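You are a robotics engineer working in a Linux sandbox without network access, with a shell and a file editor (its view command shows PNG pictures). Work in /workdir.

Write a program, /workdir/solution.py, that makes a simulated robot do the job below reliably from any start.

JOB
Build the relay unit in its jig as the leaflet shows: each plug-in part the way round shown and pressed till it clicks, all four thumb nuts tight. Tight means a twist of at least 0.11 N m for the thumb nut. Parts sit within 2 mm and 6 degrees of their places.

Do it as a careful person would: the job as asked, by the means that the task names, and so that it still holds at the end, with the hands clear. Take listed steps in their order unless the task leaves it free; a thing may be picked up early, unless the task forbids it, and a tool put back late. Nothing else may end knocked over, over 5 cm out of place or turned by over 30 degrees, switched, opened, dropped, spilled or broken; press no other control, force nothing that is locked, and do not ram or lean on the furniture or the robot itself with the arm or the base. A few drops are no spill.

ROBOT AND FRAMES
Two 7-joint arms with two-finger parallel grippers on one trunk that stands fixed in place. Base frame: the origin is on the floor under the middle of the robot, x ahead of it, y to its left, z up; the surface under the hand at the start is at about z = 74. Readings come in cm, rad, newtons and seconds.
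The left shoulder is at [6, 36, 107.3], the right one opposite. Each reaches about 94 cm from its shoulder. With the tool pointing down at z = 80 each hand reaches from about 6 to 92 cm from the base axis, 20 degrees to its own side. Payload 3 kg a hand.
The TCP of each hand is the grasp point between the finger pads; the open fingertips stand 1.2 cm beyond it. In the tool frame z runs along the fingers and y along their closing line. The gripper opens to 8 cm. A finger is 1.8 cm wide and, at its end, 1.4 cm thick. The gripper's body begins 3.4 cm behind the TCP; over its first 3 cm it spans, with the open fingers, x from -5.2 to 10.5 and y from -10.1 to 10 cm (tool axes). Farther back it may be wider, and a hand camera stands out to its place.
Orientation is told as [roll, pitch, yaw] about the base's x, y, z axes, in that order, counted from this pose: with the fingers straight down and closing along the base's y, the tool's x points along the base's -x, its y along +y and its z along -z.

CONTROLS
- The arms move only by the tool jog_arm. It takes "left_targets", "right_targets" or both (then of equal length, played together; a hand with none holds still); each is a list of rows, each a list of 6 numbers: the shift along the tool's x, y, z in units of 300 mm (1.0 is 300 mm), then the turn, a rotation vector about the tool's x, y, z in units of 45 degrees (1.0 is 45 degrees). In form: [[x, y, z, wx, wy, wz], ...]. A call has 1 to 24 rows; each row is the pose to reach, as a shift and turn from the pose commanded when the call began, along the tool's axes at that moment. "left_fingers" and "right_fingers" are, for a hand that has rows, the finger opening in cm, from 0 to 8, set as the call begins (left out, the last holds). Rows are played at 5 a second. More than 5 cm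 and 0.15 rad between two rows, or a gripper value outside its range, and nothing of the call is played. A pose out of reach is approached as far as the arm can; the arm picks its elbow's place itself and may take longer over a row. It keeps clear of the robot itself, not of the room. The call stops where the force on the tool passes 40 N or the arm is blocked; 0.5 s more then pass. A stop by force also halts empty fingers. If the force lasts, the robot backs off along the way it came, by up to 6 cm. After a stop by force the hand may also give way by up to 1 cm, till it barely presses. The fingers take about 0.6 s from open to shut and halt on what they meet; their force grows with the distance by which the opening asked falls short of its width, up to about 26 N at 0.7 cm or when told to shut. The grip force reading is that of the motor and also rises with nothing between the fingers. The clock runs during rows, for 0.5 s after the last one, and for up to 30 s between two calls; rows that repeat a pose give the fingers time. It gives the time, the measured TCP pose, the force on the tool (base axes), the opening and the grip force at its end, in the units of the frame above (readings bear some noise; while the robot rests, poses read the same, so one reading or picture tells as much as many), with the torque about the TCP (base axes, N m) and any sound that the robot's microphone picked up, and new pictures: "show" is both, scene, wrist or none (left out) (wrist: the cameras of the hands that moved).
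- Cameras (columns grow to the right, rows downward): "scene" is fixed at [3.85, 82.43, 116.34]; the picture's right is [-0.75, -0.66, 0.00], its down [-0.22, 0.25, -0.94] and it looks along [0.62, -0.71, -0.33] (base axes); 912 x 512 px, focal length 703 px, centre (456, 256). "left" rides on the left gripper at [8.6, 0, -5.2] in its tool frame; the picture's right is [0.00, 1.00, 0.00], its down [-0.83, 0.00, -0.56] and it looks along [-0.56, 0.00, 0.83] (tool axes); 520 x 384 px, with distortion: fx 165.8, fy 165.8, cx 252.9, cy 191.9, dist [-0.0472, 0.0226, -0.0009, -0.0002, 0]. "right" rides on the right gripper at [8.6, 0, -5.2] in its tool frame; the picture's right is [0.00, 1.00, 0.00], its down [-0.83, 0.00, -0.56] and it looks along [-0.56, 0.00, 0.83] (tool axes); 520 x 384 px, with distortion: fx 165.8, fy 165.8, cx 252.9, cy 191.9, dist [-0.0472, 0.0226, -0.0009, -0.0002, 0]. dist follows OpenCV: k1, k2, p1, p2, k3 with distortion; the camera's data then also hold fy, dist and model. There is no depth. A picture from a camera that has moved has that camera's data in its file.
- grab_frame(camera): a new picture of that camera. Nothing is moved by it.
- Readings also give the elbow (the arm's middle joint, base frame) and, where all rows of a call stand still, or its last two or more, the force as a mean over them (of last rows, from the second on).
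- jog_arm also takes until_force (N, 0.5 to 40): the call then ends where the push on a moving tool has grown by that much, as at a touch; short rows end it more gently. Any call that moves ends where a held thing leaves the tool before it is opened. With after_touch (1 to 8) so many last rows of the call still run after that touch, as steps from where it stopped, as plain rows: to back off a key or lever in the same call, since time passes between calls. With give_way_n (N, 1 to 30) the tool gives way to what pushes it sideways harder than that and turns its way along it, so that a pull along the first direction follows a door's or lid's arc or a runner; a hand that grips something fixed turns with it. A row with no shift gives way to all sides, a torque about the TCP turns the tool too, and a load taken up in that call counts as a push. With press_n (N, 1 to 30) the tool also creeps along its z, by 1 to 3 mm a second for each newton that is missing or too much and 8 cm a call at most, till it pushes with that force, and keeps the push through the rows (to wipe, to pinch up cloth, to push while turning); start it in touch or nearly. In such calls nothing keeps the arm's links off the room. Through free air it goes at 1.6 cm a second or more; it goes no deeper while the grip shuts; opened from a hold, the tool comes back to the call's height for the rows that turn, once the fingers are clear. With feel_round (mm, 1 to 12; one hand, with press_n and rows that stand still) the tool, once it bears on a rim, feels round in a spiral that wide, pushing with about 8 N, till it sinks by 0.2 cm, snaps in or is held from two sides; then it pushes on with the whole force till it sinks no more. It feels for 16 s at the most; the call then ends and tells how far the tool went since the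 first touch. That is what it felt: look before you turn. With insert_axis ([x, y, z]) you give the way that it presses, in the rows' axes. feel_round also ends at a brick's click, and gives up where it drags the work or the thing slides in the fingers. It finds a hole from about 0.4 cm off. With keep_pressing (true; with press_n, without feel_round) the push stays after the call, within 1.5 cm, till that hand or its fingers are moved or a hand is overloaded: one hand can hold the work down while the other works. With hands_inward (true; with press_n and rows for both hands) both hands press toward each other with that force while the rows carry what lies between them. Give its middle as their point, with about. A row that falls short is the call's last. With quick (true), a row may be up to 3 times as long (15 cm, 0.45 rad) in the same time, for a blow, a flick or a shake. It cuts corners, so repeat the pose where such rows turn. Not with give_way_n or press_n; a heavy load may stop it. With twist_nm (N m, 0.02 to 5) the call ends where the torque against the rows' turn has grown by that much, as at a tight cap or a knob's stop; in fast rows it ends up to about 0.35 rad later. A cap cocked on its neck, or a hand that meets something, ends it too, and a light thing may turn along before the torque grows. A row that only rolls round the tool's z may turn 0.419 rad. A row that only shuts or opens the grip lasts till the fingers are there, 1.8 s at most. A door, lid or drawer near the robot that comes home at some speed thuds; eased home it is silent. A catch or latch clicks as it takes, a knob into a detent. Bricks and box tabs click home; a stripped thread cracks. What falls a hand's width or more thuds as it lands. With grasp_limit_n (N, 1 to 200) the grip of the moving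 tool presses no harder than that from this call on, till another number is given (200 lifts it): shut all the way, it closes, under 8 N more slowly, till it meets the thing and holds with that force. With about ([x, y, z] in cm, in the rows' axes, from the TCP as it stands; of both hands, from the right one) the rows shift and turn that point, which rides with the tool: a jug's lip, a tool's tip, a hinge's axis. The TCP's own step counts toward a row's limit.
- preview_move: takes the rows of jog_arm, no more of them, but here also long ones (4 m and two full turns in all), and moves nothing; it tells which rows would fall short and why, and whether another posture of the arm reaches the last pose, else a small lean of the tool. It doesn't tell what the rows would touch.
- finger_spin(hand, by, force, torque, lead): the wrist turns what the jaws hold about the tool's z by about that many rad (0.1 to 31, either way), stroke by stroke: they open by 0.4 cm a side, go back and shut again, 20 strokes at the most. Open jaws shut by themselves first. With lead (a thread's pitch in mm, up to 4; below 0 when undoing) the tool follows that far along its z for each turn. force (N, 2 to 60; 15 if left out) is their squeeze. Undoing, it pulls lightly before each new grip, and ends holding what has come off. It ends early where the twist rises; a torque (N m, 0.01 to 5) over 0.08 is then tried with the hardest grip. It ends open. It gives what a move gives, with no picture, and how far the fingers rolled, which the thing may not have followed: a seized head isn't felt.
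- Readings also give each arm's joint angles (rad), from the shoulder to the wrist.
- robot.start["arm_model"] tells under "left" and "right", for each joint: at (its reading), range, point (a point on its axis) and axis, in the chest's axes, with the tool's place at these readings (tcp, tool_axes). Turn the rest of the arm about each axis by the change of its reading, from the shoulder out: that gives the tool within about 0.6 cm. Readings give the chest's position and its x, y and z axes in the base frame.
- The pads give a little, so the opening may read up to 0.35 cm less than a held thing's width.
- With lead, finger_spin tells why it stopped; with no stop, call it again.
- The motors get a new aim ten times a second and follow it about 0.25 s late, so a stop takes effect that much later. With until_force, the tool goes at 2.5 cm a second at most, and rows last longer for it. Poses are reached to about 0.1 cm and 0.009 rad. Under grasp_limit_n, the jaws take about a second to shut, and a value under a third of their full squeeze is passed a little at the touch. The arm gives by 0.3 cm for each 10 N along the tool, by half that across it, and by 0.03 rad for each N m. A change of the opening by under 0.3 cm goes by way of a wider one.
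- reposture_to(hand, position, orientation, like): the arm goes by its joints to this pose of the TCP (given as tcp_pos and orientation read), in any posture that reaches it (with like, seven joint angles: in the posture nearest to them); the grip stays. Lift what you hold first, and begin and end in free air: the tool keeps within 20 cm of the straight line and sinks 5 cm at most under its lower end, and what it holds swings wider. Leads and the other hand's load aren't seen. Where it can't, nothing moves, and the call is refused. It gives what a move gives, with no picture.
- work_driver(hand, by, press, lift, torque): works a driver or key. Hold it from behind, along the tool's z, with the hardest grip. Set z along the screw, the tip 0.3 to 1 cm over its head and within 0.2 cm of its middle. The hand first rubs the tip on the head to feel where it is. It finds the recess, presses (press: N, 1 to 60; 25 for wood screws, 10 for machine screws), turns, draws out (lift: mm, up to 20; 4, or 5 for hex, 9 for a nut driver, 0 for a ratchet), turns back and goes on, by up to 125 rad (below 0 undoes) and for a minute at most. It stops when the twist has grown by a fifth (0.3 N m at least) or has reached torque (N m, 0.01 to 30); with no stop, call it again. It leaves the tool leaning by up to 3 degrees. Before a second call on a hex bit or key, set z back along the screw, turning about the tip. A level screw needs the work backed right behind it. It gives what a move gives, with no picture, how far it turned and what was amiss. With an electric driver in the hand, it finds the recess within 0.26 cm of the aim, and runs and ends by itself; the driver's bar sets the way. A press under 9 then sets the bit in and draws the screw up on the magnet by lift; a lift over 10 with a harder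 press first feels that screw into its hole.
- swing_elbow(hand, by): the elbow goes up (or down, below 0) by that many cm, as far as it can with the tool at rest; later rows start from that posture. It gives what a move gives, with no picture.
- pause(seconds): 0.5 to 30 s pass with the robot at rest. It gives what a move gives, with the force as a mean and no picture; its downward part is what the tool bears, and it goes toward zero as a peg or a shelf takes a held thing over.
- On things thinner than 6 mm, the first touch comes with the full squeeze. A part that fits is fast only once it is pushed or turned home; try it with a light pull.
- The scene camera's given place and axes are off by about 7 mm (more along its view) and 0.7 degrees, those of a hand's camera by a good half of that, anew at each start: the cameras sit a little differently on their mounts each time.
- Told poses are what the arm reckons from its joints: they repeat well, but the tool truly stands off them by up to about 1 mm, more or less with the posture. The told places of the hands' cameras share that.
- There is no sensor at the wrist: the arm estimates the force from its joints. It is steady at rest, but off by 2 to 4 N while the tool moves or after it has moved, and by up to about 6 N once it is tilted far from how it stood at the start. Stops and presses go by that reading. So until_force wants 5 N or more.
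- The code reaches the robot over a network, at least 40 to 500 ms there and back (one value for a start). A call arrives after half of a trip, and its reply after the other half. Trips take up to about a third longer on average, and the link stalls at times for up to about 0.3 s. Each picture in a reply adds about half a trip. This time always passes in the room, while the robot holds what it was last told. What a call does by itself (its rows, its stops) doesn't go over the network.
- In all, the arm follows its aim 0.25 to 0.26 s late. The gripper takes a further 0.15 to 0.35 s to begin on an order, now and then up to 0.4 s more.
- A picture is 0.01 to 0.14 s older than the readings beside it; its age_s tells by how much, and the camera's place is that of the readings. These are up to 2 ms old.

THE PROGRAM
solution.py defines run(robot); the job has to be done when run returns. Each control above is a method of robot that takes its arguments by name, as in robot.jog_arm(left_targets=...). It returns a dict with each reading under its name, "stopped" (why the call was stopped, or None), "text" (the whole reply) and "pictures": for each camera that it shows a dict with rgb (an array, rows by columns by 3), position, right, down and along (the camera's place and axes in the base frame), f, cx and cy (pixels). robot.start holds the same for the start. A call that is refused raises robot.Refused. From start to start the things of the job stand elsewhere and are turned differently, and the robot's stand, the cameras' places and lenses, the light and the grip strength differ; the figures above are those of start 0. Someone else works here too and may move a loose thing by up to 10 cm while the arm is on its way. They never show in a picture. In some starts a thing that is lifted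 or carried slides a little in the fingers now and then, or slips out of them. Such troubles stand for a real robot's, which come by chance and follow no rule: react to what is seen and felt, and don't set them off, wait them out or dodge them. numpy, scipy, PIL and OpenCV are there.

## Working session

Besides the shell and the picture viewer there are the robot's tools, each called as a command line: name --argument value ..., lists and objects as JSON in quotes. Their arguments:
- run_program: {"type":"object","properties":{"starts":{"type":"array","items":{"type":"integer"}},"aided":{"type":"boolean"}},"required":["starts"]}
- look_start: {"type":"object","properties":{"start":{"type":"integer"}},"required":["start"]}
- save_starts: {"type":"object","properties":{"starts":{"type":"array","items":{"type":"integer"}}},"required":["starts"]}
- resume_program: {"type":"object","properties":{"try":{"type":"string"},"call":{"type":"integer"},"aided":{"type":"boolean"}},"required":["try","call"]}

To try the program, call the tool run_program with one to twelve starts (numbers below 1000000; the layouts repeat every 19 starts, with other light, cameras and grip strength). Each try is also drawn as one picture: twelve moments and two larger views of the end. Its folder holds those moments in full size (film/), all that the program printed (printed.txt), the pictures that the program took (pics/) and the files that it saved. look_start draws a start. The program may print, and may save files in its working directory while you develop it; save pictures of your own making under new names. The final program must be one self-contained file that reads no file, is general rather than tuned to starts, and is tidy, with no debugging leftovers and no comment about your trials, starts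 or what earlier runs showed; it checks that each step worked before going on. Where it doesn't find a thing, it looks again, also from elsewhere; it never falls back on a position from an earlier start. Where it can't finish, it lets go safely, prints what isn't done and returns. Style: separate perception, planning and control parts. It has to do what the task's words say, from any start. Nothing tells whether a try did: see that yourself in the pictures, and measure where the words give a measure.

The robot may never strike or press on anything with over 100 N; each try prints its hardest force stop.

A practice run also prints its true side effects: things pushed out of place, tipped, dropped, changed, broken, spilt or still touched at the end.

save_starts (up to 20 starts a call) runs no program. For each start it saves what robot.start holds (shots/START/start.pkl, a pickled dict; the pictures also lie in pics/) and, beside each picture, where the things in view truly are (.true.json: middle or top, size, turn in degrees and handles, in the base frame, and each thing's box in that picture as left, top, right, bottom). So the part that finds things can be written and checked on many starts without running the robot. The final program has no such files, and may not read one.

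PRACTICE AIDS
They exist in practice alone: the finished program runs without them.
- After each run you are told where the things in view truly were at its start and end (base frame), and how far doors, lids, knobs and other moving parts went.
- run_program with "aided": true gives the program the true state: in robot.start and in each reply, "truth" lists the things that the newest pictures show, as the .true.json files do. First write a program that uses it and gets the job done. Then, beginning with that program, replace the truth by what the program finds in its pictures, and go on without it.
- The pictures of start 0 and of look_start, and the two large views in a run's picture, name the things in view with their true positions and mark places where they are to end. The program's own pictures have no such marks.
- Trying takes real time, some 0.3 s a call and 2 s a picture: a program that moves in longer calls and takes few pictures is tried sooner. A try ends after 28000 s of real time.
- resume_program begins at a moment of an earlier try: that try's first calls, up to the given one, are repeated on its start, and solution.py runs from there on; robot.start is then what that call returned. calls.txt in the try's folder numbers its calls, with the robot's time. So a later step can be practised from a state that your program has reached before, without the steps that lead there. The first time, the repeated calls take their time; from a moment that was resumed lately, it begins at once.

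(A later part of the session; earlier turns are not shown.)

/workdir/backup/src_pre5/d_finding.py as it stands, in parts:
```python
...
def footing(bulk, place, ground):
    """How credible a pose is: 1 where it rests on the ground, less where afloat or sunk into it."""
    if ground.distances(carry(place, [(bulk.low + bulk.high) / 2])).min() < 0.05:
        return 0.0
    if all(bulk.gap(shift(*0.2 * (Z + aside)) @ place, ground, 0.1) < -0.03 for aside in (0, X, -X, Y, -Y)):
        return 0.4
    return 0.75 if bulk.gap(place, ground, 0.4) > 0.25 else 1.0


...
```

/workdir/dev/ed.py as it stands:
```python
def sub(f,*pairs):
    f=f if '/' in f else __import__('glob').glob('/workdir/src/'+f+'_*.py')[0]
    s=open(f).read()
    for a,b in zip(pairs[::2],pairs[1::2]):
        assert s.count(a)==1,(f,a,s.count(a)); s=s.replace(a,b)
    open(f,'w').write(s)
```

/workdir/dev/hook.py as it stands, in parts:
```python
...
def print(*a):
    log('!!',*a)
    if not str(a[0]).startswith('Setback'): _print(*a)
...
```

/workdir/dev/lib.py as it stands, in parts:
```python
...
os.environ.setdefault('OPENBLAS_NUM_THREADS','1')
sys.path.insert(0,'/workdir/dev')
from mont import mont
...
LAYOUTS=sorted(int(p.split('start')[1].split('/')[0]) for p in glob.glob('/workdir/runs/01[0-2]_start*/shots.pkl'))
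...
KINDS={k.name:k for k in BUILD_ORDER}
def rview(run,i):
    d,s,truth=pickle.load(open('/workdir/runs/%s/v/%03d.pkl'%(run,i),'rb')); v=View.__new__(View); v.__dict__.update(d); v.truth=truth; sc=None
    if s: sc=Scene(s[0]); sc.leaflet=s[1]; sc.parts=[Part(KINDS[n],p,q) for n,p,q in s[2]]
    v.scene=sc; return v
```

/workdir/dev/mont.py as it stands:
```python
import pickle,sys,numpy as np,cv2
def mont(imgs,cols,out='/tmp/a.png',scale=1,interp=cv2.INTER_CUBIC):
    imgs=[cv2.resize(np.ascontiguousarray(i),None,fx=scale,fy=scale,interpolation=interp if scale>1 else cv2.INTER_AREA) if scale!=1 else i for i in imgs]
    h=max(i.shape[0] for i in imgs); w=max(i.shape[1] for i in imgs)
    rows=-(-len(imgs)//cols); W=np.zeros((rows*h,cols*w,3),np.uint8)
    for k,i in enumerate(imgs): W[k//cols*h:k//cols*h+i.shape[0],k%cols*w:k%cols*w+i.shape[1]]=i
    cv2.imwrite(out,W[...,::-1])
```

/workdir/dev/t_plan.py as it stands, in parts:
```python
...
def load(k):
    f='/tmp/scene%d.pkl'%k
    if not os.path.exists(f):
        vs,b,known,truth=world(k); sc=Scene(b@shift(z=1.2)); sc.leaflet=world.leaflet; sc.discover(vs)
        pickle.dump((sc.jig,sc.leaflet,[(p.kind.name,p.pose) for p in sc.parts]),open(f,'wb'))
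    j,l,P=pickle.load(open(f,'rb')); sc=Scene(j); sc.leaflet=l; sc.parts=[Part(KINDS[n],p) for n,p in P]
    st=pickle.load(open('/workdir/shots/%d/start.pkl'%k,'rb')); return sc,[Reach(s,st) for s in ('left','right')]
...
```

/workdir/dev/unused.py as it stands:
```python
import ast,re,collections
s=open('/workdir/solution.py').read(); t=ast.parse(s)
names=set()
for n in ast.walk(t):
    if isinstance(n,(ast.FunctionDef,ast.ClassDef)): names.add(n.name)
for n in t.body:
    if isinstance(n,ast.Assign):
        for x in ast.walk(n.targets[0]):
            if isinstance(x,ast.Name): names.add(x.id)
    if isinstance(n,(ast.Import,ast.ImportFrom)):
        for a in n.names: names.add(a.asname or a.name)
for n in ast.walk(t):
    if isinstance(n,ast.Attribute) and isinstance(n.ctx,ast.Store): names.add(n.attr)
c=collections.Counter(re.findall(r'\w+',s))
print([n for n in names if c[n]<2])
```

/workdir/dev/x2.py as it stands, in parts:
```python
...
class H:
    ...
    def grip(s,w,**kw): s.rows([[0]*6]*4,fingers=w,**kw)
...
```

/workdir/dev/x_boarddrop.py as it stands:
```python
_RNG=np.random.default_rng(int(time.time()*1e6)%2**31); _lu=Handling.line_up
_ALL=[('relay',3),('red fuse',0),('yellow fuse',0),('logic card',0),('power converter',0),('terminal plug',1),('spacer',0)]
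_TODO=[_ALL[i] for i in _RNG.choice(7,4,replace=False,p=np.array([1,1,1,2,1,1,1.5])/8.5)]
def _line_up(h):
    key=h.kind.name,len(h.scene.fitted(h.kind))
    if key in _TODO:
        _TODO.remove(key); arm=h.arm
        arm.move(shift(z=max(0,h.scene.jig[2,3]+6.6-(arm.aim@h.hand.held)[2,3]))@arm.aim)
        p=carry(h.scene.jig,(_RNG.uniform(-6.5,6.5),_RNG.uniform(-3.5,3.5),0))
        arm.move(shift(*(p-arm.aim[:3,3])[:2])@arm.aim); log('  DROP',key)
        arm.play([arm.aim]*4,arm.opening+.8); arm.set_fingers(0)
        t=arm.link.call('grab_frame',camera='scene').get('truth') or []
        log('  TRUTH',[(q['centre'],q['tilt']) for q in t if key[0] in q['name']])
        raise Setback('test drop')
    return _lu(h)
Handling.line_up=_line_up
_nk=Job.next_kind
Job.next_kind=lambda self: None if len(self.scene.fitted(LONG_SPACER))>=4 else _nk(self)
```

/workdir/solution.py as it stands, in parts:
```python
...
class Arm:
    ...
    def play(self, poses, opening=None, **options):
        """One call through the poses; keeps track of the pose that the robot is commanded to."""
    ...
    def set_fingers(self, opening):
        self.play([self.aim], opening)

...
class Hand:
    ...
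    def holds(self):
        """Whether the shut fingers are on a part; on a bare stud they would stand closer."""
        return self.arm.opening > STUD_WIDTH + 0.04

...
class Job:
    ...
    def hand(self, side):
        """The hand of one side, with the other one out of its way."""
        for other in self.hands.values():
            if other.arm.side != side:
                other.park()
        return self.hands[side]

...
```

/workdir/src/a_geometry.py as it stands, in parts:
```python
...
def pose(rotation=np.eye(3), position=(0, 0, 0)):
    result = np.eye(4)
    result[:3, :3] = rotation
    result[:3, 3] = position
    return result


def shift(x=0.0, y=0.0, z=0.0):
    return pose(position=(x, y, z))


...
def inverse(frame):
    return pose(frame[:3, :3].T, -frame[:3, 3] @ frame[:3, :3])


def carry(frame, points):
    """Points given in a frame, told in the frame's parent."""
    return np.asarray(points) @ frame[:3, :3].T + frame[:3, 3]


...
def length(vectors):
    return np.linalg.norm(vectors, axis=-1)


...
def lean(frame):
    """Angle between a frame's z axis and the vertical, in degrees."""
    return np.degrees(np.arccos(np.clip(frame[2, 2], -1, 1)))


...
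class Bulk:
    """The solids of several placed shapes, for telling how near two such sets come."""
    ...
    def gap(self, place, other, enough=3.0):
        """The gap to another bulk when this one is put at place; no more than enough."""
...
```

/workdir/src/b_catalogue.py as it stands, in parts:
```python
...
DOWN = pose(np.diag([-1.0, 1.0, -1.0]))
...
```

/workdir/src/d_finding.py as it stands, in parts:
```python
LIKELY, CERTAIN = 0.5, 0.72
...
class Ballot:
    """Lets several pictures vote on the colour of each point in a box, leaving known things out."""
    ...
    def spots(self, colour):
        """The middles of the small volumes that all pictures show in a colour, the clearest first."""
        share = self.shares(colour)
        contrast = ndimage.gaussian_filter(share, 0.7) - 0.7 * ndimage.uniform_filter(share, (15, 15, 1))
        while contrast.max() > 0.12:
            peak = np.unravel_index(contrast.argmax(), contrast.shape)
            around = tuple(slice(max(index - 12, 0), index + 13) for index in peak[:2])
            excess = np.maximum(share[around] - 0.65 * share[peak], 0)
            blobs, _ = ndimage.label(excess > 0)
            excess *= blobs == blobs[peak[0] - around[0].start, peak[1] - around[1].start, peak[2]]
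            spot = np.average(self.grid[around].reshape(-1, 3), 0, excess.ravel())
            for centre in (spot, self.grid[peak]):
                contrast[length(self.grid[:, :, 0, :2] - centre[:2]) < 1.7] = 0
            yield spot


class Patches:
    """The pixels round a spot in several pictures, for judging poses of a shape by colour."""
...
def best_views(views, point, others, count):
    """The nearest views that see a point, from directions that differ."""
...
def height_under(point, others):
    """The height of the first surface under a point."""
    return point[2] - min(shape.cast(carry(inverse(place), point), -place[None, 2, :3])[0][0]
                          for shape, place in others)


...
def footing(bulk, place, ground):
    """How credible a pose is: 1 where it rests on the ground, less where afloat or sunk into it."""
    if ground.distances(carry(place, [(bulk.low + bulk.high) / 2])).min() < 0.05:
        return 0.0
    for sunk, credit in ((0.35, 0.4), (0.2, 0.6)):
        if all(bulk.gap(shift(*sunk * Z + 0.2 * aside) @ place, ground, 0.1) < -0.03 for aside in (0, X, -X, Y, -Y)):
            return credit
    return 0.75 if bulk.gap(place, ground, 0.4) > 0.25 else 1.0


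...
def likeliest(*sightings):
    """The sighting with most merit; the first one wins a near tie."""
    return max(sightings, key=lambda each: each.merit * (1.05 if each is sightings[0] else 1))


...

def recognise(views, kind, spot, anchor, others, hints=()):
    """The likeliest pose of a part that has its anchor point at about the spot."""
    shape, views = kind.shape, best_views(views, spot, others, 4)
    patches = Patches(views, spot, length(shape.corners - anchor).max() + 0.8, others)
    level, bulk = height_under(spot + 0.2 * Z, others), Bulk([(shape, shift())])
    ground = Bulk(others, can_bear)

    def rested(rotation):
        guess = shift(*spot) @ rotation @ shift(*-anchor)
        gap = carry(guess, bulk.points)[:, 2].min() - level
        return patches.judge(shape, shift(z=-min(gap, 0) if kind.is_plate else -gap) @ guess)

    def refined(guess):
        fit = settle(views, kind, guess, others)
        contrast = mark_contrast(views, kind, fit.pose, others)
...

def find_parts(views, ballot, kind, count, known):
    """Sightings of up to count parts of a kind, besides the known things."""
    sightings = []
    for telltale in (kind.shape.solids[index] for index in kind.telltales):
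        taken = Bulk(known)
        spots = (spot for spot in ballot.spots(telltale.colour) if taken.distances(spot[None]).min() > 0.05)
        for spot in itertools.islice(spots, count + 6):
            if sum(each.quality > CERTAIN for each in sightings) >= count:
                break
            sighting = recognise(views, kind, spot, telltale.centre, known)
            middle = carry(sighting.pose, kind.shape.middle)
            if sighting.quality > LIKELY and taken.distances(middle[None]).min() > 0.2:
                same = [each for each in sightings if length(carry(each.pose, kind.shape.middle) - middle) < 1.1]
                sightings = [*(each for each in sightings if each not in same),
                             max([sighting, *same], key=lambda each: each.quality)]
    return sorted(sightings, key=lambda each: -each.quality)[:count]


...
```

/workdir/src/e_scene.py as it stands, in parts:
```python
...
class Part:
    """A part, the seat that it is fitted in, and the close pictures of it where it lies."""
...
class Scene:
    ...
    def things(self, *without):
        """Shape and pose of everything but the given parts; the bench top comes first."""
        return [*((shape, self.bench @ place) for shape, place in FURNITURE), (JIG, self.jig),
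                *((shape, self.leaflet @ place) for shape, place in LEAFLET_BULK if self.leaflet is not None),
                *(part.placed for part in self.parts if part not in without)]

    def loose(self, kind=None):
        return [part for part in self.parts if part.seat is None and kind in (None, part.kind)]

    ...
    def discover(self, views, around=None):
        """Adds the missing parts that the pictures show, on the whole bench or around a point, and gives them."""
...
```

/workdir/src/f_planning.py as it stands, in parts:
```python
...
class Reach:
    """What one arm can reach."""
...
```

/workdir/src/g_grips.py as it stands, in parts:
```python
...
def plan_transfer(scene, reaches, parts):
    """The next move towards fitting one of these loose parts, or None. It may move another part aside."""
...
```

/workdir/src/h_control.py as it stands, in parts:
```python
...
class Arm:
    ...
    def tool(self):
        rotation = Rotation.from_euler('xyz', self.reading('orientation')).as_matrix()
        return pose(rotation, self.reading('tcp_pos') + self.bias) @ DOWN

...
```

```bash
cd /workdir; cp backup/src_pre5/c_views.py src/; cp backup/src_pre5/d_finding.py src/; cat > /tmp/e1.py <<'E'
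import sys; sys.path.insert(0,'/workdir/dev')
from ed import sub
sub('d','''    if all(bulk.gap(shift(*0.2 * (Z + aside)) @ place, ground, 0.1) < -0.03 for aside in (0, X, -X, Y, -Y)):
        return 0.4
''','''    for sunk, credit in ((0.35, 0.4), (0.2, 0.6)):
        if all(bulk.gap(shift(*sunk * Z + 0.2 * aside) @ place, ground, 0.1) < -0.03 for aside in (0, X, -X, Y, -Y)):
            return credit
''','''            spot = np.average(self.grid[around].reshape(-1, 3), 0, excess.ravel())
''','''            spot = np.average(self.grid[around].reshape(-1, 3), 0, excess.ravel()) if excess.any() else self.grid[peak]
''','''def recognise(views, kind, spot, anchor, others, hints=()):
    """The likeliest pose of a part that has its anchor point at about the spot."""
    shape, views = kind.shape, best_views(views, spot, others, 4)
    patches = Patches(views, spot, length(shape.corners - anchor).max() + 0.8, others)
    level, bulk = height_under(spot + 0.2 * Z, others), Bulk([(shape, shift())])
    ground = Bulk(others, can_bear)
''','''def recognise(views, kind, spot, anchor, others, hints=(), level=None):
    """The likeliest pose of a part that has its anchor point at about the spot, and rests on about that level."""
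    shape, views = kind.shape, best_views(views, spot, others, 4)
    patches = Patches(views, spot, length(shape.corners - anchor).max() + 0.8, others)
    level = level or height_under(spot + 0.2 * Z, others)
    bulk, ground = Bulk([(shape, shift())]), Bulk(others, can_bear)
''','''def find_parts(views, ballot, kind, count, known):
''','''def sight_at(views, kind, spot, anchor, others):
    """Recognises a part that rests on what is under the spot or, failing that, bridges the things beside it."""
    sighting = recognise(views, kind, spot, anchor, others)
    if sighting.quality < LIKELY and not kind.is_plate:
        under, *beside = (height_under(spot + 0.5 * Z + 1.3 * aside, others) for aside in (0, X, -X, Y, -Y))
        if max(beside) > max(under + 1, spot[2] - 1.5):
            return likeliest(sighting, recognise(views, kind, spot, anchor, others, level=max(beside)))
    return sighting


def find_parts(views, ballot, kind, count, known):
''','''            sighting = recognise(views, kind, spot, telltale.centre, known)
''','''            sighting = sight_at(views, kind, spot, telltale.centre, known)
''')
E
python3 /tmp/e1.py
cat > /tmp/t1.py <<'E'
exec(open('/workdir/dev/lib.py').read())
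kind=KINDS['terminal plug']
for ids in ((117,118,119),(126,127,128),(129,130,131),(132,133,134),(135,136,137),(138,139,140),(144,145,146)):
    vs=[rview('042_start13',i) for i in ids]; sc=vs[0].scene
    sc.parts=[p for p in sc.parts if p.kind is not kind or p.seat]
    x,y,_=carry(inverse(sc.bench),[70,-5,75.])
    b=Ballot(vs,sc.things(),sc.bench,np.array([x-18,y-18,.3]),np.array([x+18,y+18,8.5]))
    print(ids,np.array(list(itertools.islice(b.spots('green'),7))).round(1).tolist())
    t0=time.time()
    print('   ',[(p.middle,lean(p.pose)) for p in sc.discover(vs,np.array([70,-5,75.]))],time.time()-t0)
kind=KINDS['logic card']
for ids in ((85,86,87),(88,89,90),(113,114,115),(123,124,125)):
    vs=[rview('042_start15',i) for i in ids]; sc=vs[0].scene
    sc.parts=[p for p in sc.parts if p.kind is not kind]
    others=sc.things()
    s=recognise(vs,kind,np.array([56.1,19.6,74.9]),kind.shape.solids[0].centre,others)
    print(ids,'q %.2f sup %.2f foot %.2f gain %.2f area %.2f'%(s.quality,s.support,s.footing,s.gain,s.area),carry(s.pose,kind.shape.middle),lean(s.pose))
st=pickle.load(open(sorted(glob.glob('/workdir/shots/*/start.pkl'))[0],'rb')); R=[Reach(s,st) for s in ('left','right')]
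sc.parts.append(Part(kind,s.pose)); t0=time.time(); t=plan_transfer(sc,R,sc.loose(kind)); print(t and (t.side,t.part.kind.name,t.cost,t.grip.width,t.grip.depth,lean(t.part.pose@t.grip.tool@DOWN)),'%.0fs'%(time.time()-t0))
E
python3 /tmp/t1.py
```

```text
(117, 118, 119) [[70.0, -5.9, 80.3], [70.1, -5.8, 80.1], [69.2, -1.8, 76.9], [72.0, -5.4, 77.4], [70.1, -5.8, 80.1], [72.8, -9.0, 77.5], [70.1, -5.8, 80.1]]
    [(array([72.713, -7.725, 77.527]), np.float64(3.3392560612769295))] 13.263002395629883
(126, 127, 128) [[69.9, -6.0, 80.6], [70.0, -6.1, 80.4], [70.1, -6.2, 80.4], [70.5, -7.2, 79.8]]
    [(array([69.773, -6.079, 80.998]), np.float64(80.57186132825836))] 10.87549614906311
(129, 130, 131) [[70.0, -6.0, 80.5], [69.5, -1.8, 77.4], [72.0, -5.2, 77.6], [68.8, -4.6, 77.5], [72.8, -8.6, 78.3], [71.2, -7.4, 80.1], [74.0, -10.0, 76.1]]
    [(array([72.521, -7.761, 77.687]), np.float64(6.452131297872774))] 16.30090880393982
(132, 133, 134) [[74.8, 6.7, 77.4], [66.8, 9.0, 78.5], [74.4, 8.5, 78.5]]
    [(array([72.779,  8.236, 77.435]), np.float64(43.99140628712939))] 4.72285532951355
(135, 136, 137) [[70.0, -6.1, 80.7], [72.1, -8.0, 78.9], [71.7, -5.3, 77.9], [76.0, -6.8, 76.6], [70.5, -6.2, 80.1], [70.9, -6.7, 79.7], [71.6, -8.1, 78.8]]
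    [] 17.590539932250977
(138, 139, 140) [[69.9, -5.8, 80.7], [69.8, -2.3, 77.5]]
    [] 7.32206916809082
(144, 145, 146) [[69.8, -5.8, 80.5], [70.2, -7.8, 82.2]]
    [(array([70.064, -5.547, 80.714]), np.float64(8.847254113856577))] 7.872054576873779
(85, 86, 87) q 0.58 sup 0.70 foot 0.60 gain 22.09 area 55.08 [56.051 19.705 74.869] 90.10444753426633
(88, 89, 90) q 0.56 sup 0.67 foot 0.60 gain 10.99 area 33.49 [56.136 19.613 74.943] 89.98855061142658
(113, 114, 115) q 0.54 sup 0.65 foot 0.60 gain 11.46 area 33.61 [56.112 19.625 74.968] 89.99199679244711
(123, 124, 125) q 0.54 sup 0.64 foot 0.60 gain 10.80 area 31.89 [56.086 19.62  74.987] 89.99923398570876
('left', 'logic card', np.float64(10.870929797656334), np.float64(3.3), 0.4, np.float64(29.999234271046753)) 2s
```

```bash
cd /workdir; cat > /tmp/t1.py <<'E'
exec(open('/workdir/dev/lib.py').read())
kind=KINDS['terminal plug']
def pr(tag,s): print('  ',tag,'q %.2f sup %.2f foot %.2f gain %.2f area %.2f'%(s.quality,s.support,s.footing,s.gain,s.area),carry(s.pose,kind.shape.middle),round(lean(s.pose)),s.pose[:3,0],s.pose[:3,2])
ims=[]
for ids in ((117,118,119),(126,127,128),(129,130,131),(144,145,146),(161,162,163)):
    vs=[rview('042_start13',i) for i in ids]; sc=vs[0].scene
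    sc.parts=[p for p in sc.parts if p.kind is not kind or p.seat]; O=sc.things()
    spot=np.array([70.0,-5.9,80.4]); print(ids,[round(height_under(spot + 0.5 * Z + 1.3 * aside, O),2) for aside in (0, X, -X, Y, -Y)])
    for level in (79.1,79.5,80.0):
        s=recognise(vs,kind,spot,kind.shape.solids[0].centre,O,level=level); pr(level,s)
    s=recognise(vs,kind,np.array([72.6,-7.7,77.6]),kind.shape.solids[0].centre,O); pr('false',s)
E
python3 /tmp/t1.py
```

```text
(117, 118, 119) [np.float64(76.18), np.float64(76.18), np.float64(76.18), np.float64(79.68), np.float64(79.13)]
   79.1 q 0.61 sup 0.61 foot 1.00 gain 7.42 area 20.08 [70.152 -5.799 80.466] 70 [ 0.018 -0.351 -0.936] [-0.157 -0.926  0.344]
   79.5 q 0.53 sup 0.53 foot 1.00 gain 7.09 area 21.18 [70.496 -5.995 80.657] 86 [-0.019 -0.349 -0.937] [-0.988 -0.136  0.07 ]
   80.0 q 0.30 sup 0.30 foot 1.00 gain 6.21 area 26.51 [69.711 -5.406 80.619] 93 [0.824 0.522 0.218] [ 0.545 -0.836 -0.057]
   false q 0.59 sup 0.66 foot 1.00 gain 1.99 area 17.14 [72.688 -7.681 77.427] 0 [1.   0.03 0.  ] [-0.  0.  1.]
(126, 127, 128) [np.float64(76.18), np.float64(76.18), np.float64(76.18), np.float64(79.68), np.float64(79.13)]
   79.1 q 0.84 sup 0.84 foot 1.00 gain 7.89 area 19.80 [70.182 -5.779 80.471] 68 [ 0.001 -0.373 -0.928] [-0.011 -0.928  0.373]
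   79.5 q 0.84 sup 0.84 foot 1.00 gain 7.90 area 19.77 [70.182 -5.781 80.465] 68 [ 0.002 -0.374 -0.927] [-0.011 -0.927  0.374]
   80.0 q 0.39 sup 0.39 foot 1.00 gain 4.47 area 21.54 [70.04  -5.235 81.461] 88 [ 0.067 -0.104 -0.992] [-0.695 -0.718  0.028]
   false q 0.27 sup 0.37 foot 0.40 gain 3.07 area 19.29 [71.01  -6.475 78.208] 86 [-0.188 -0.033 -0.982] [-0.213 -0.974  0.074]
(129, 130, 131) [np.float64(76.18), np.float64(76.18), np.float64(76.18), np.float64(79.68), np.float64(79.13)]
   79.1 q 0.86 sup 0.86 foot 1.00 gain 8.62 area 20.51 [70.195 -5.78  80.461] 67 [ 0.006 -0.384 -0.923] [-0.02  -0.923  0.384]
   79.5 q 0.34 sup 0.34 foot 1.00 gain 5.69 area 22.80 [70.008 -5.567 81.08 ] 83 [ 0.075 -0.173 -0.982] [-0.48  -0.869  0.117]
   80.0 q 0.25 sup 0.25 foot 1.00 gain 4.59 area 22.97 [70.012 -5.592 81.259] 96 [ 0.132  0.017 -0.991] [-0.661 -0.744 -0.101]
   false q 0.68 sup 0.71 foot 1.00 gain 2.33 area 17.33 [72.788 -7.921 77.347] 0 [-0.999  0.038  0.   ] [ 0. -0.  1.]
(144, 145, 146) [np.float64(76.18), np.float64(76.18), np.float64(76.18), np.float64(79.68), np.float64(79.13)]
   79.1 q 0.41 sup 0.41 foot 1.00 gain 4.98 area 25.64 [69.971 -5.928 80.762] 51 [-0.393  0.841  0.372] [0.776 0.087 0.624]
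   79.5 q 0.80 sup 0.80 foot 1.00 gain 6.94 area 18.85 [70.205 -5.706 80.503] 69 [ 0.009 -0.364 -0.931] [-0.    -0.931  0.364]
   80.0 q 0.42 sup 0.42 foot 1.00 gain 4.61 area 27.66 [69.607 -5.579 80.89 ] 90 [0.533 0.846 0.   ] [ 0.846 -0.533  0.   ]
   false q 0.50 sup 0.69 foot 0.40 gain 3.90 area 20.27 [71.255 -6.983 78.515] 20 [-0.934  0.117  0.338] [ 0.34  -0.001  0.94 ]
(161, 162, 163) [np.float64(76.18), np.float64(76.18), np.float64(76.18), np.float64(79.68), np.float64(79.13)]
   79.1 q 0.89 sup 0.89 foot 1.00 gain 9.64 area 23.56 [70.179 -5.777 80.443] 67 [-0.006 -0.386 -0.922] [ 0.012 -0.922  0.386]
   79.5 q 0.90 sup 0.90 foot 1.00 gain 9.64 area 23.56 [70.179 -5.777 80.447] 67 [-0.005 -0.385 -0.923] [ 0.011 -0.923  0.385]
   80.0 q 0.35 sup 0.35 foot 1.00 gain 5.92 area 29.70 [69.928 -6.153 80.908] 69 [-0.231 -0.973 -0.017] [ 0.905 -0.222  0.362]
   false q 0.08 sup 0.25 foot 1.00 gain 1.35 area 21.01 [72.892 -7.539 76.823] 93 [ 0.845 -0.519  0.128] [-0.517 -0.855 -0.048]
```

```bash
cd /workdir; cat > /tmp/e1.py <<'E'
import sys; sys.path.insert(0,'/workdir/dev')
from ed import sub
sub('d','''    if sighting.quality < LIKELY and not kind.is_plate:
        under, *beside = (height_under(spot + 0.5 * Z + 1.3 * aside, others) for aside in (0, X, -X, Y, -Y))
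        if max(beside) > max(under + 1, spot[2] - 1.5):
            return likeliest(sighting, recognise(views, kind, spot, anchor, others, level=max(beside)))
    return sighting
''','''    under, *beside = (height_under(spot + 0.5 * Z + 1.3 * aside, others) for aside in (0, X, -X, Y, -Y))
    piers = [height for height in beside if height > max(under + 1, spot[2] - 1.8)]
    if piers and sighting.quality < LIKELY and not kind.is_plate:
        return likeliest(sighting, recognise(views, kind, spot, anchor, others, level=min(piers)))
    return sighting
''')
E
python3 /tmp/e1.py
cat > /tmp/t1.py <<'E'
exec(open('/workdir/dev/lib.py').read())
kind=KINDS['terminal plug']
st=pickle.load(open(sorted(glob.glob('/workdir/shots/*/start.pkl'))[0],'rb')); R=[Reach(s,st) for s in ('left','right')]
for ids in ((117,118,119),(126,127,128),(135,136,137),(138,139,140),(144,145,146),(129,130,131)):
    vs=[rview('042_start13',i) for i in ids]; sc=vs[0].scene
    sc.parts=[p for p in sc.parts if p.kind is not kind or p.seat]
    t0=time.time()
    print('   ',[(p.middle,lean(p.pose)) for p in sc.discover(vs,np.array([70,-5,75.]))],time.time()-t0)
t0=time.time(); t=plan_transfer(sc,R,sc.loose(kind)); print(t and (t.side,t.part.kind.name,t.cost,t.grip.width,t.grip.depth,lean(t.part.pose@t.grip.tool@DOWN)),'%.0fs'%(time.time()-t0))
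E
python3 /tmp/t1.py; head -30 dev/t_find.py; head -30 dev/t_lying.py; head -20 dev/cases.py; sed -n 355,372p runs/042_start13/log.txt | cut -c1-250
```

```text
    [(array([70.204, -5.778, 80.45 ]), np.float64(67.94212923224843))] 9.172300100326538
    [(array([69.773, -6.079, 80.998]), np.float64(80.57186132825836))] 12.113188982009888
    [(array([70.18 , -5.809, 80.445]), np.float64(67.59193369502991))] 5.699281930923462
    [(array([70.169, -5.764, 80.542]), np.float64(68.85142947625782))] 7.149294853210449
    [(array([70.064, -5.547, 80.714]), np.float64(8.847254113856577))] 6.117093801498413
    [(array([70.195, -5.781, 80.458]), np.float64(67.4127452124111))] 15.382280349731445
('right', 'terminal plug', np.float64(2.859006243214227), np.float64(1.45), np.float64(1.05), np.float64(16.42869253543166)) 3s
import sys; sys.path.insert(0,'/workdir/dev')
from lib import *
for k in map(int,sys.argv[1:]):
    vs,b,known,truth=world(k); t0=time.time(); L=inverse(b)@world.leaflet; L1=inverse(b)@find_leaflet(vs[:1],b,[]); print(k,'leaflet',L[:2,3].round(1),round(heading(L[:,0])),(L1-L)[:2,3].round(1)); out=[]; line=[]
    for plates in (True,False):
        ballot=Ballot(vs,known,b,(BENCH_LEFT,BENCH_FRONT,.3),(BENCH_RIGHT,BENCH_BACK,4))
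        for kind in sorted(KINDS.values(),key=lambda q:len(q.telltales)):
            if kind.is_plate!=plates: continue
            S=find_parts(vs,ballot,kind,len(kind.seats),known)
            if len(S)<len(kind.seats): print(k,kind.name,'MISSING',len(kind.seats)-len(S))
            for s in S:
                c=carry(s.pose,kind.shape.middle); known.append((kind.shape,s.pose)); out.append((kind.name,s.pose))
                T=[t for t in truth if t['name']==NAMES.get(kind.name,kind.name)]
                t=min(T,key=lambda t:length(c-t['centre'])) if T else None; t=t if t and length(c-t['centre'])<3 else None
                dy=wrapped(heading(s.pose[:,0])-t['yaw']) if t else 0
                if kind.is_round or abs(s.pose[2,0])>.7: dy=0
                elif kind.symmetries: dy=wrapped(2*dy)/2
                bad=(length(c-t['centre'])>.3 or abs(dy)>5 or min(abs(lean(s.pose)-t['tilt']),abs(180-lean(s.pose)-t['tilt']) if kind.name=='spacer' else 99)>6) if t else (kind.name!='thumb nut' or lean(s.pose)>8)
                if bad or s.quality<CERTAIN: print(k,'BAD' if bad else '',kind.name,c.round(1),'m%.2f s%.2f lean%.0f'%(s.gain/s.area,s.support,lean(s.pose)),*(((c-t['centre']).round(1),round(dy),t['tilt']) if t and bad else ()))
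    print(k,'t %.0f'%(time.time()-t0)); pickle.dump((b,out),open('/tmp/found%d.pkl'%k,'wb'))
import sys; sys.path.insert(0,'/workdir/dev')
from cases import *
from multiprocessing import Pool
def one(c):
    t0=time.time(); vs,sc,p,t,s=redo(c,HINT); m=carry(s.pose,p.kind.shape.middle); R=s.pose
    yaw=heading(R[:,0]) if abs(R[2,0])<.7 else heading(R[:,1])-90
    dy=0 if p.kind.is_round else wrapped((yaw-t['yaw'])*(2 if p.kind.symmetries else 1))
    return (c['run'],c['ids'][0],c['name'].split()[-1],'was %.2f'%c['q'],'q%.2f'%s.quality,(m-t['centre']).round(2),round(lean(R)),t['tilt'],round(dy)),s.quality,length(m-t['centre']),abs(lean(R)-t['tilt']),dy,time.time()-t0
HINT='nohint' not in sys.argv
C=[c for c in cases(*[a for a in sys.argv[1:] if a[0]=='0']) if max(c['l0'],c['lean'])>20 or 'all' in sys.argv]
C=[c for c in C if load_case(c)[3] and (not [a for a in sys.argv if a[0]=='+'] or '+'+c['name'].split()[-1] in sys.argv)]
with Pool(2) as P: R=P.map(one,C)
for r,q,d,dl,dy,t in R:
    if q<.72 or d>.25 or dl>4: print(*r)
print(len(R),'mean q %.3f'%np.mean([r[1] for r in R]),'time %.1f'%np.mean([r[-1] for r in R]))
"""confirm cases of logged runs"""
import sys,re; sys.path.insert(0,'/workdir/dev')
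from lib import *
def cases(*prefixes):
    out=[]
    for f in sorted(g for p in prefixes for g in glob.glob('/workdir/runs/%s*/log.txt'%p)):
        run=f.split('/')[-2]
        for l in open(f):
            m=re.match(r'  PLAN \w+ ([a-z ]+) \[([^\]]*)\] lean (\d+)',l)
            if m: name,mid,l0=m[1],np.array(m[2].split(),float),int(m[3])
            m=re.match(r'  confirm v (\[[^\]]*\]) q(\S+) .*\[([^\]]*)\] lean (\d+)',l)
            if m: out.append(dict(run=run,ids=eval(m[1]),name=name,mid=mid,l0=l0,q=float(m[2]),at=np.array(m[3].split(),float),lean=int(m[4])))
    return out
def load_case(c):
    vs=[rview(c['run'],i) for i in c['ids']]; sc=vs[-1].scene
    p=min(sc.loose(KINDS[c['name']]),key=lambda p:length(p.middle-c['mid']))
    T=[t for v in vs for t in v.truth or [] if c['name'] in t['name'] and length(t['centre']-c['mid'])<4]
    return vs,sc,p,(T[-1] if T else None)
def redo(c,hints=True):
    vs,sc,p,t=load_case(c); a=p.kind.shape.solids[p.kind.telltales[0]].centre
  confirm v [88, 89, 90] q0.77 s0.77 [ 0.   -0.01 -0.01  0.51 -0.11 -0.5 ] [68.64 -3.03 77.58] lean 8 mark 1.33
  PLAN left power converter [68.64 -3.03 77.58] lean 8 -> ('STAGE', array([51.29, -0.88]), 0) cost 20.0 depth 0.60 w 1.55 tilts [49, 48] 9s
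   #432 t885 jog_ar r 24  [38.02, -57.98, 102.09] F [-0.9, -0.5, -1.6] Mz 0.21 w 7.98 0.0   
   #433 t886 jog_ar r 1  [38.05, -57.95, 102.09] F [-1.0, -0.1, -1.8] Mz 0.16 w 7.98 0.0   
   #435 t892 jog_ar l 24 {'left_fingers': 2.95} [57.26, 3.42, 101.98] F [-1.1, 2.2, 1.8] Mz -0.36 w 2.94 0.1   
   #436 t896 jog_ar l 12 {'left_fingers': 2.95} [59.74, -3.64, 77.76] F [-2.5, 1.1, 2.1] Mz -0.19 w 2.94 0.1   
   #439 t899 jog_ar l 7 {'left_fingers': 2.95} [62.52, -9.13, 81.57] F [-2.7, 2.4, 1.3] Mz -0.24 w 2.94 0.1   
   #442 t902 jog_ar l 8 {'left_fingers': 2.95} [61.49, -8.44, 86.4] F [-1.5, 1.2, 1.0] Mz -0.14 w 2.94 0.0   
   #445 t905 jog_ar l 8 {'left_fingers': 2.95} [64.42, -2.81, 80.0] F [-1.7, 1.2, 2.0] Mz -0.26 w 2.94 0.1   
  confirm v [91, 92, 93, 94] q0.81 s0.81 [ 0.08  0.01 -0.02 -0.34 -1.96 -0.75] [68.66 -3.07 77.57] lean 9 mark 1.19
   #447 t910 jog_ar l 2 {'left_fingers': 2.95} [65.43, -2.92, 79.07] F [-2.3, 1.3, 1.8] Mz -0.08 w 2.94 0.1   
   #448 t911 jog_ar l 5 {'until_force': 8} [66.42, -3.02, 78.29] F [-2.8, 1.1, 1.8] Mz -0.07 w 2.94 0.0   
   #449 t913 jog_ar l 1 {'left_fingers': 0.0} [66.38, -3.09, 78.39] F [-5.7, 4.8, 5.1] Mz -0.16 w 1.47 30.2 stopped in row 1 (left hand): the force on the tool passed its limit at 40 N (the readings are from after the stop); the commanded pose is now
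   #450 t915 jog_ar l 8  [66.34, -3.09, 84.03] F [-2.6, 0.1, 1.5] Mz -0.17 w 1.58 0.3   
   #452 t921 jog_ar l 22  [51.34, -3.37, 78.64] F [-2.1, -1.3, 1.1] Mz -0.15 w 1.58 0.0   
  inhand v95 s0.05 [-0.   -0.01 -0.   -0.01  0.01 -0.01] origin moved [-0.   -0.01 -0.  ]
   #454 t923 jog_ar l 3  [51.32, -3.23, 76.75] F [-2.2, -0.5, 0.5] Mz -0.01 w 1.58 0.0   
   #455 t925 jog_ar l 9 {'until_force': 5} [51.31, -3.28, 75.93] F [-1.3, -1.5, 0.4] Mz 0.07 w 1.58 0.0   
```

```bash
cd /workdir; cat src/h_control.py
```

```text
# =============================================================================================
# Control
# =============================================================================================

ROW_UNITS = np.array([30, 30, 30, np.pi / 4, np.pi / 4, np.pi / 4])
MOST_ROWS = 24
USUAL_JOINTS = [-0.5, -0.3, 0.0, 2.5, 0.0, 0.9, -0.5]
TIGHT_TORQUE, MOST_TORQUE, THREAD_LEAD = 0.15, 0.32, 0.8


class Setback(Exception):
    """A step did not go as planned; it may be tried again after a fresh look."""


class NoWay(Setback):
    """An arm can't get to where it was sent."""


class DeadEnd(Setback):
    """A setback that another try is unlikely to mend."""


class Link:
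    """The calls to the robot, its newest readings, and how often it heard a catch snap shut or pop open."""

    def __init__(self, robot):
        self.robot, self.readings, self.snaps, self.pops = robot, dict(robot.start), 0, 0

    def call(self, control, **arguments):
        try:
            reply = getattr(self.robot, control)(**arguments)
        except self.robot.Refused as refusal:
            raise Setback(f'{control} was refused: {refusal}') from refusal
        self.readings.update(reply)
        heard = ' '.join(line for line in reply['text'].splitlines() if line.startswith('heard'))
        self.snaps, self.pops = self.snaps + heard.count('snap'), self.pops + heard.count('pop')
        return reply


class Arm:
    """Moves one hand to poses in the base frame. Its bias makes it agree with the other arm."""

    def __init__(self, link, side):
        self.link, self.side = link, side
        self.reach, self.bias = Reach(side, link.readings), np.zeros(3)
        self.aim = self.tool

    def reading(self, name):
        return np.array(self.link.readings[f'{self.side}_{name}'])

    @property
    def tool(self):
        rotation = Rotation.from_euler('xyz', self.reading('orientation')).as_matrix()
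        return pose(rotation, self.reading('tcp_pos') + self.bias) @ DOWN

    @property
    def opening(self):
        return float(self.reading('gripper_width'))

    def add_bias(self, offset):
        self.bias, self.aim = self.bias + offset, shift(*offset) @ self.aim

    def play(self, poses, opening=None, **options):
        """One call through the poses; keeps track of the pose that the robot is commanded to."""
        rows = [(step_between(self.aim, each) / ROW_UNITS).tolist() for each in poses]
        if opening is not None:
            options[f'{self.side}_fingers'] = float(np.clip(opening, 0, 8))
        reply = self.link.call('jog_arm', **{f'{self.side}_targets': rows}, **options)
        miss = step_between(poses[-1], self.tool)
        if reply['stopped'] or 'press_n' in options or length(miss[:3]) > 0.5 or length(miss[3:]) > 0.03:
            self.aim = self.tool
        else:
            drift = min(1.0, 0.25 + separation(self.aim, poses[-1])[0] / 25)
            self.aim = poses[-1] @ from_step(miss * np.repeat([drift, 0.3], 3))
        return reply

    def follow(self, poses, opening=None, settle=1):
        """Moves through the poses, and raises if the hand doesn't get there."""
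        poses = [*poses, *[poses[-1]] * settle]
        for first in range(0, len(poses), MOST_ROWS):
            batch = poses[first:first + MOST_ROWS]
            reply = self.play(batch, opening)
            distance, angle = separation(self.tool, batch[-1])
            if reply['stopped']:
                raise (DeadEnd if 'force' in reply['stopped'] else Setback)(reply['stopped'].split(';')[0])
            if distance > 0.9 or angle > 3:
                raise NoWay(f'the {self.side} hand fell short')

    def line(self, goal, stride):
        step = step_between(self.aim, goal)
        count = int(np.ceil(max(length(step[:3]) / stride, length(step[3:]) / 0.1, 1)))
        return [self.aim @ from_step(step * (k + 1) / count) for k in range(count)]

    def move(self, goal, stride=1.5, opening=None, settle=1):
        self.follow(self.line(goal, stride), opening, settle)

    def travel(self, corners, stride, opening=None):
        """Follows a route, setting off and arriving gently."""
        steps = [corners[0], *along_path(corners, stride, 0.13)]
        if len(steps) > 2:
            steps = [steps[0], 0.6 * steps[0] + 0.4 * steps[1], *steps[1:-1],
                     0.4 * steps[-2] + 0.6 * steps[-1], steps[-1]]
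        self.follow([from_coordinates(values) for values in steps[1:] or steps], opening, settle=2)

    def can_travel(self, corners):
        """Asks the robot whether the arm, from its present posture, can follow a route."""
        steps, rows = along_path(corners, 2, 0.08) or corners, [np.zeros(6)]
        for index in np.unique(np.linspace(0, len(steps) - 1, MOST_ROWS).round().astype(int)):
            step = step_between(self.aim, from_coordinates(steps[index]))
            long_way = np.r_[step[:3], step[3:] - 2 * np.pi * unit(step[3:])]
            rows.append(min((step, long_way), key=lambda row: length(row - rows[-1])))
        reply = self.link.call('preview_move', **{f'{self.side}_targets': (rows[1:] / ROW_UNITS).tolist()})
        return 'fall short' not in reply['text']

    def is_contorted(self):
        return abs(self.reading('joint angles')[[2, 4]]).max() > 0.7

    def raise_elbow(self):
        self.link.call('swing_elbow', hand=self.side, by=20)
        self.aim = self.tool

    def unwind_to(self, tool):
        """Goes to a pose by the joints, into the usual posture with the elbow up."""
        orientation = Rotation.from_matrix((tool @ DOWN)[:3, :3]).as_euler('xyz')
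        self.link.call('reposture_to', hand=self.side, position=(tool[:3, 3] - self.bias).tolist(),
                       orientation=orientation.tolist(), like=USUAL_JOINTS)
        self.aim = self.tool

    def swing_to(self, goal):
        """Goes straight to a pose through air that is known to be free."""
        self.travel([self.reach.coordinates(tool) for tool in (self.aim, goal)], 4.5)

    def set_fingers(self, opening):
        self.play([self.aim], opening)

    def feel(self, goal, force, stride=0.3):
        """Moves towards a pose till something pushes back; tells whether something did."""
        poses = self.line(goal, stride)
        return any(self.play(poses[first:first + MOST_ROWS], until_force=force)['stopped']
                   for first in range(0, len(poses), MOST_ROWS))

    def feel_round(self, force):
        """Presses down and feels round for the hole under what the hand holds."""
        self.play([self.aim] * 3, press_n=force, feel_round=4, insert_axis=(-self.aim[2, :3]).tolist())

    def spin(self, angle, torque, force=22):
        """Turns a nut on by up to so many rad, and rolls the open hand back; tells whether it met the torque."""
        facing = self.aim[:3, :3]
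        reply = self.link.call('finger_spin', hand=self.side, by=angle, force=force, torque=torque, lead=THREAD_LEAD)
        self.aim = self.tool
        self.move(pose(facing, self.aim[:3, 3]))
        return 'torque' in (reply['stopped'] or '')


class Camera:
    """Takes pictures with one hand's camera."""

    def __init__(self, arm):
        self.arm, self.mount, self.offsets, self.gains = arm, np.eye(4), [], np.ones(3, np.float32)

    def look(self, scene=None):
        arm = self.arm
        picture = arm.link.call('grab_frame', camera=arm.side)['pictures'][arm.side]
        self.offsets.append(picture['position'] + arm.bias - (arm.tool @ HAND_CAMERA)[:3, 3])
        view = View(picture, arm.side, arm.opening, np.mean(self.offsets, 0) - arm.bias, self.mount)
        if scene:
            view.gains = self.gains = mat_gains(view, scene.bench, scene.things(), self.gains)
        return view
```

```bash
cd /workdir; ls /tmp/cal.pkl; (timeout 500 python3 dev/t_find.py 0 1 2 3 4 5 6 7 8 9 > /tmp/f1.txt 2>&1 &  timeout 500 python3 dev/t_find.py 10 11 12 13 14 15 16 17 18 > /tmp/f2.txt 2>&1; wait); grep -h "BAD\|MISSING\|Error" /tmp/f1.txt /tmp/f2.txt; grep -h " t " /tmp/f1.txt /tmp/f2.txt | tr '\n' ';'
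```

```text
/tmp/cal.pkl
5 BAD thumb nut [ 46.1 -35.9  74.9] m0.30 s0.74 lean90
IndexError: list index out of range
IndexError: list index out of range
0 t 27;1 t 26;2 t 27;3 t 44;4 t 29;5 t 28;6 t 29;
```

```bash
cd /workdir; grep -h "fingers': 0.0}.*stopped" runs/0[34]*/log.txt | cut -c1-220 | head; cat > /tmp/e1.py <<'E'
import sys; sys.path.insert(0,'/workdir/dev')
from ed import sub
sub('h','''        self.play([self.aim], opening)
''','''        """Tells whether that went without a stop."""
        return not self.play([self.aim], opening)['stopped']
''')
sub('i','''        arm.set_fingers(0)
        is_as_planned = min(0.78 * grip.width, grip.width - 0.45) < arm.opening < grip.width + 0.3
        if not hand.holds() or grip.is_square and not is_as_planned:
''','''        has_hold = arm.set_fingers(0) and hand.holds()
        is_as_planned = min(0.78 * grip.width, grip.width - 0.45) < arm.opening < grip.width + 0.3
        if not has_hold or grip.is_square and not is_as_planned:
''')
E
python3 /tmp/e1.py; L=$(python3 -c "
exec(open('/workdir/dev/lib.py').read())
print(*[k for k in sorted(set(LAYOUTS)) if k>6])"); echo $L; set -- $L; (timeout 500 python3 dev/t_find.py ${@:1:6} > /tmp/f1.txt 2>&1 &  timeout 500 python3 dev/t_find.py ${@:7} > /tmp/f2.txt 2>&1; wait); grep -h "BAD\|MISSING\|Error" /tmp/f1.txt /tmp/f2.txt; grep -h " t " /tmp/f1.txt /tmp/f2.txt | tr '\n' ';'; cat src/*.py > solution.py; awk 'length>120' solution.py; python3 dev/unused.py; python3 -c "import ast;ast.parse(open('/workdir/solution.py').read())"; grep -n -i "pickle\|open(\|truth\|debug\|trial" solution.py
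```

```text
   #768 t1624 jog_ar r 1 {'right_fingers': 0.0} [38.32, -4.76, 79.19] F [0.8, -2.2, -0.2] Mz -0.13 w 0.0 24.5 stopped in row 1 (right hand): the held thing left the tool; the commanded pose is now the measured one  
   #578 t962 jog_ar l 1 {'left_fingers': 0.0} [65.7, 11.83, 86.94] F [2.0, 0.6, -1.0] Mz -0.01 w 0.0 14.0 stopped in row 1 (left hand): the held thing left the tool; the commanded pose is now the measured one  
   #726 t1207 jog_ar r 1 {'right_fingers': 0.0} [74.4, -41.0, 79.21] F [-0.7, -1.1, -1.1] Mz 0.06 w 0.0 15.8 stopped in row 1 (right hand): the held thing left the tool; the commanded pose is now the measured one  
   #834 t1540 jog_ar l 1 {'left_fingers': 0.0} [49.61, -1.17, 79.11] F [1.9, 1.8, 1.0] Mz -0.1 w 0.0 16.3 stopped in row 1 (left hand): the held thing left the tool; the commanded pose is now the measured one  
   #788 t1632 jog_ar r 1 {'right_fingers': 0.0} [78.35, -8.44, 81.14] F [1.9, 0.1, -0.9] Mz 0.0 w 0.0 27.0 stopped in row 1 (right hand): the held thing left the tool; the commanded pose is now the measured one  
   #867 t1784 jog_ar r 1 {'right_fingers': 0.0} [60.91, -42.12, 79.47] F [0.3, 0.9, -0.7] Mz -0.08 w 0.0 26.4 stopped in row 1 (right hand): the held thing left the tool; the commanded pose is now the measured one  
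   #449 t913 jog_ar l 1 {'left_fingers': 0.0} [66.38, -3.09, 78.39] F [-5.7, 4.8, 5.1] Mz -0.16 w 1.47 30.2 stopped in row 1 (left hand): the force on the tool passed its limit at 40 N (the readings are from after the st
   #812 t1389 jog_ar l 1 {'left_fingers': 0.0} [38.42, -14.12, 80.37] F [0.2, 0.4, -0.2] Mz 0.07 w 0.0 15.8 stopped in row 1 (left hand): the held thing left the tool; the commanded pose is now the measured one  
8 9 11 12 13 14 15 17
8 BAD thumb nut [ 63.1 -18.3  74.7] m0.41 s0.86 lean26
8 t 32;9 t 28;11 t 29;12 t 24;13 t 31;14 t 38;15 t 33;17 t 29;['__post_init__']
1646:    def to_open(self, limit, for_good=False):
```

```bash
cd /workdir; cp solution.py backup/solution_final4.py; cp -r src backup/src_final4; head -30 solution.py; wc -l solution.py
```

```text
"""Builds the relay unit in its jig, in the order and the way round that the leaflet shows.

Parts of this file: geometry, catalogue (what the things look like), perception, planning,
control, and the job. Lengths are in cm, poses are 4 x 4 matrices in the robot's base frame.
"""
import contextlib
import functools
import itertools
from dataclasses import dataclass, field, replace

import cv2
import numpy as np
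from scipy import ndimage
from scipy.linalg import block_diag
from scipy.spatial.transform import Rotation

# =============================================================================================
# Geometry
# =============================================================================================

X, Y, Z = np.eye(3)


def pose(rotation=np.eye(3), position=(0, 0, 0)):
    result = np.eye(4)
    result[:3, :3] = rotation
    result[:3, 3] = position
    return result


2489 solution.py
```

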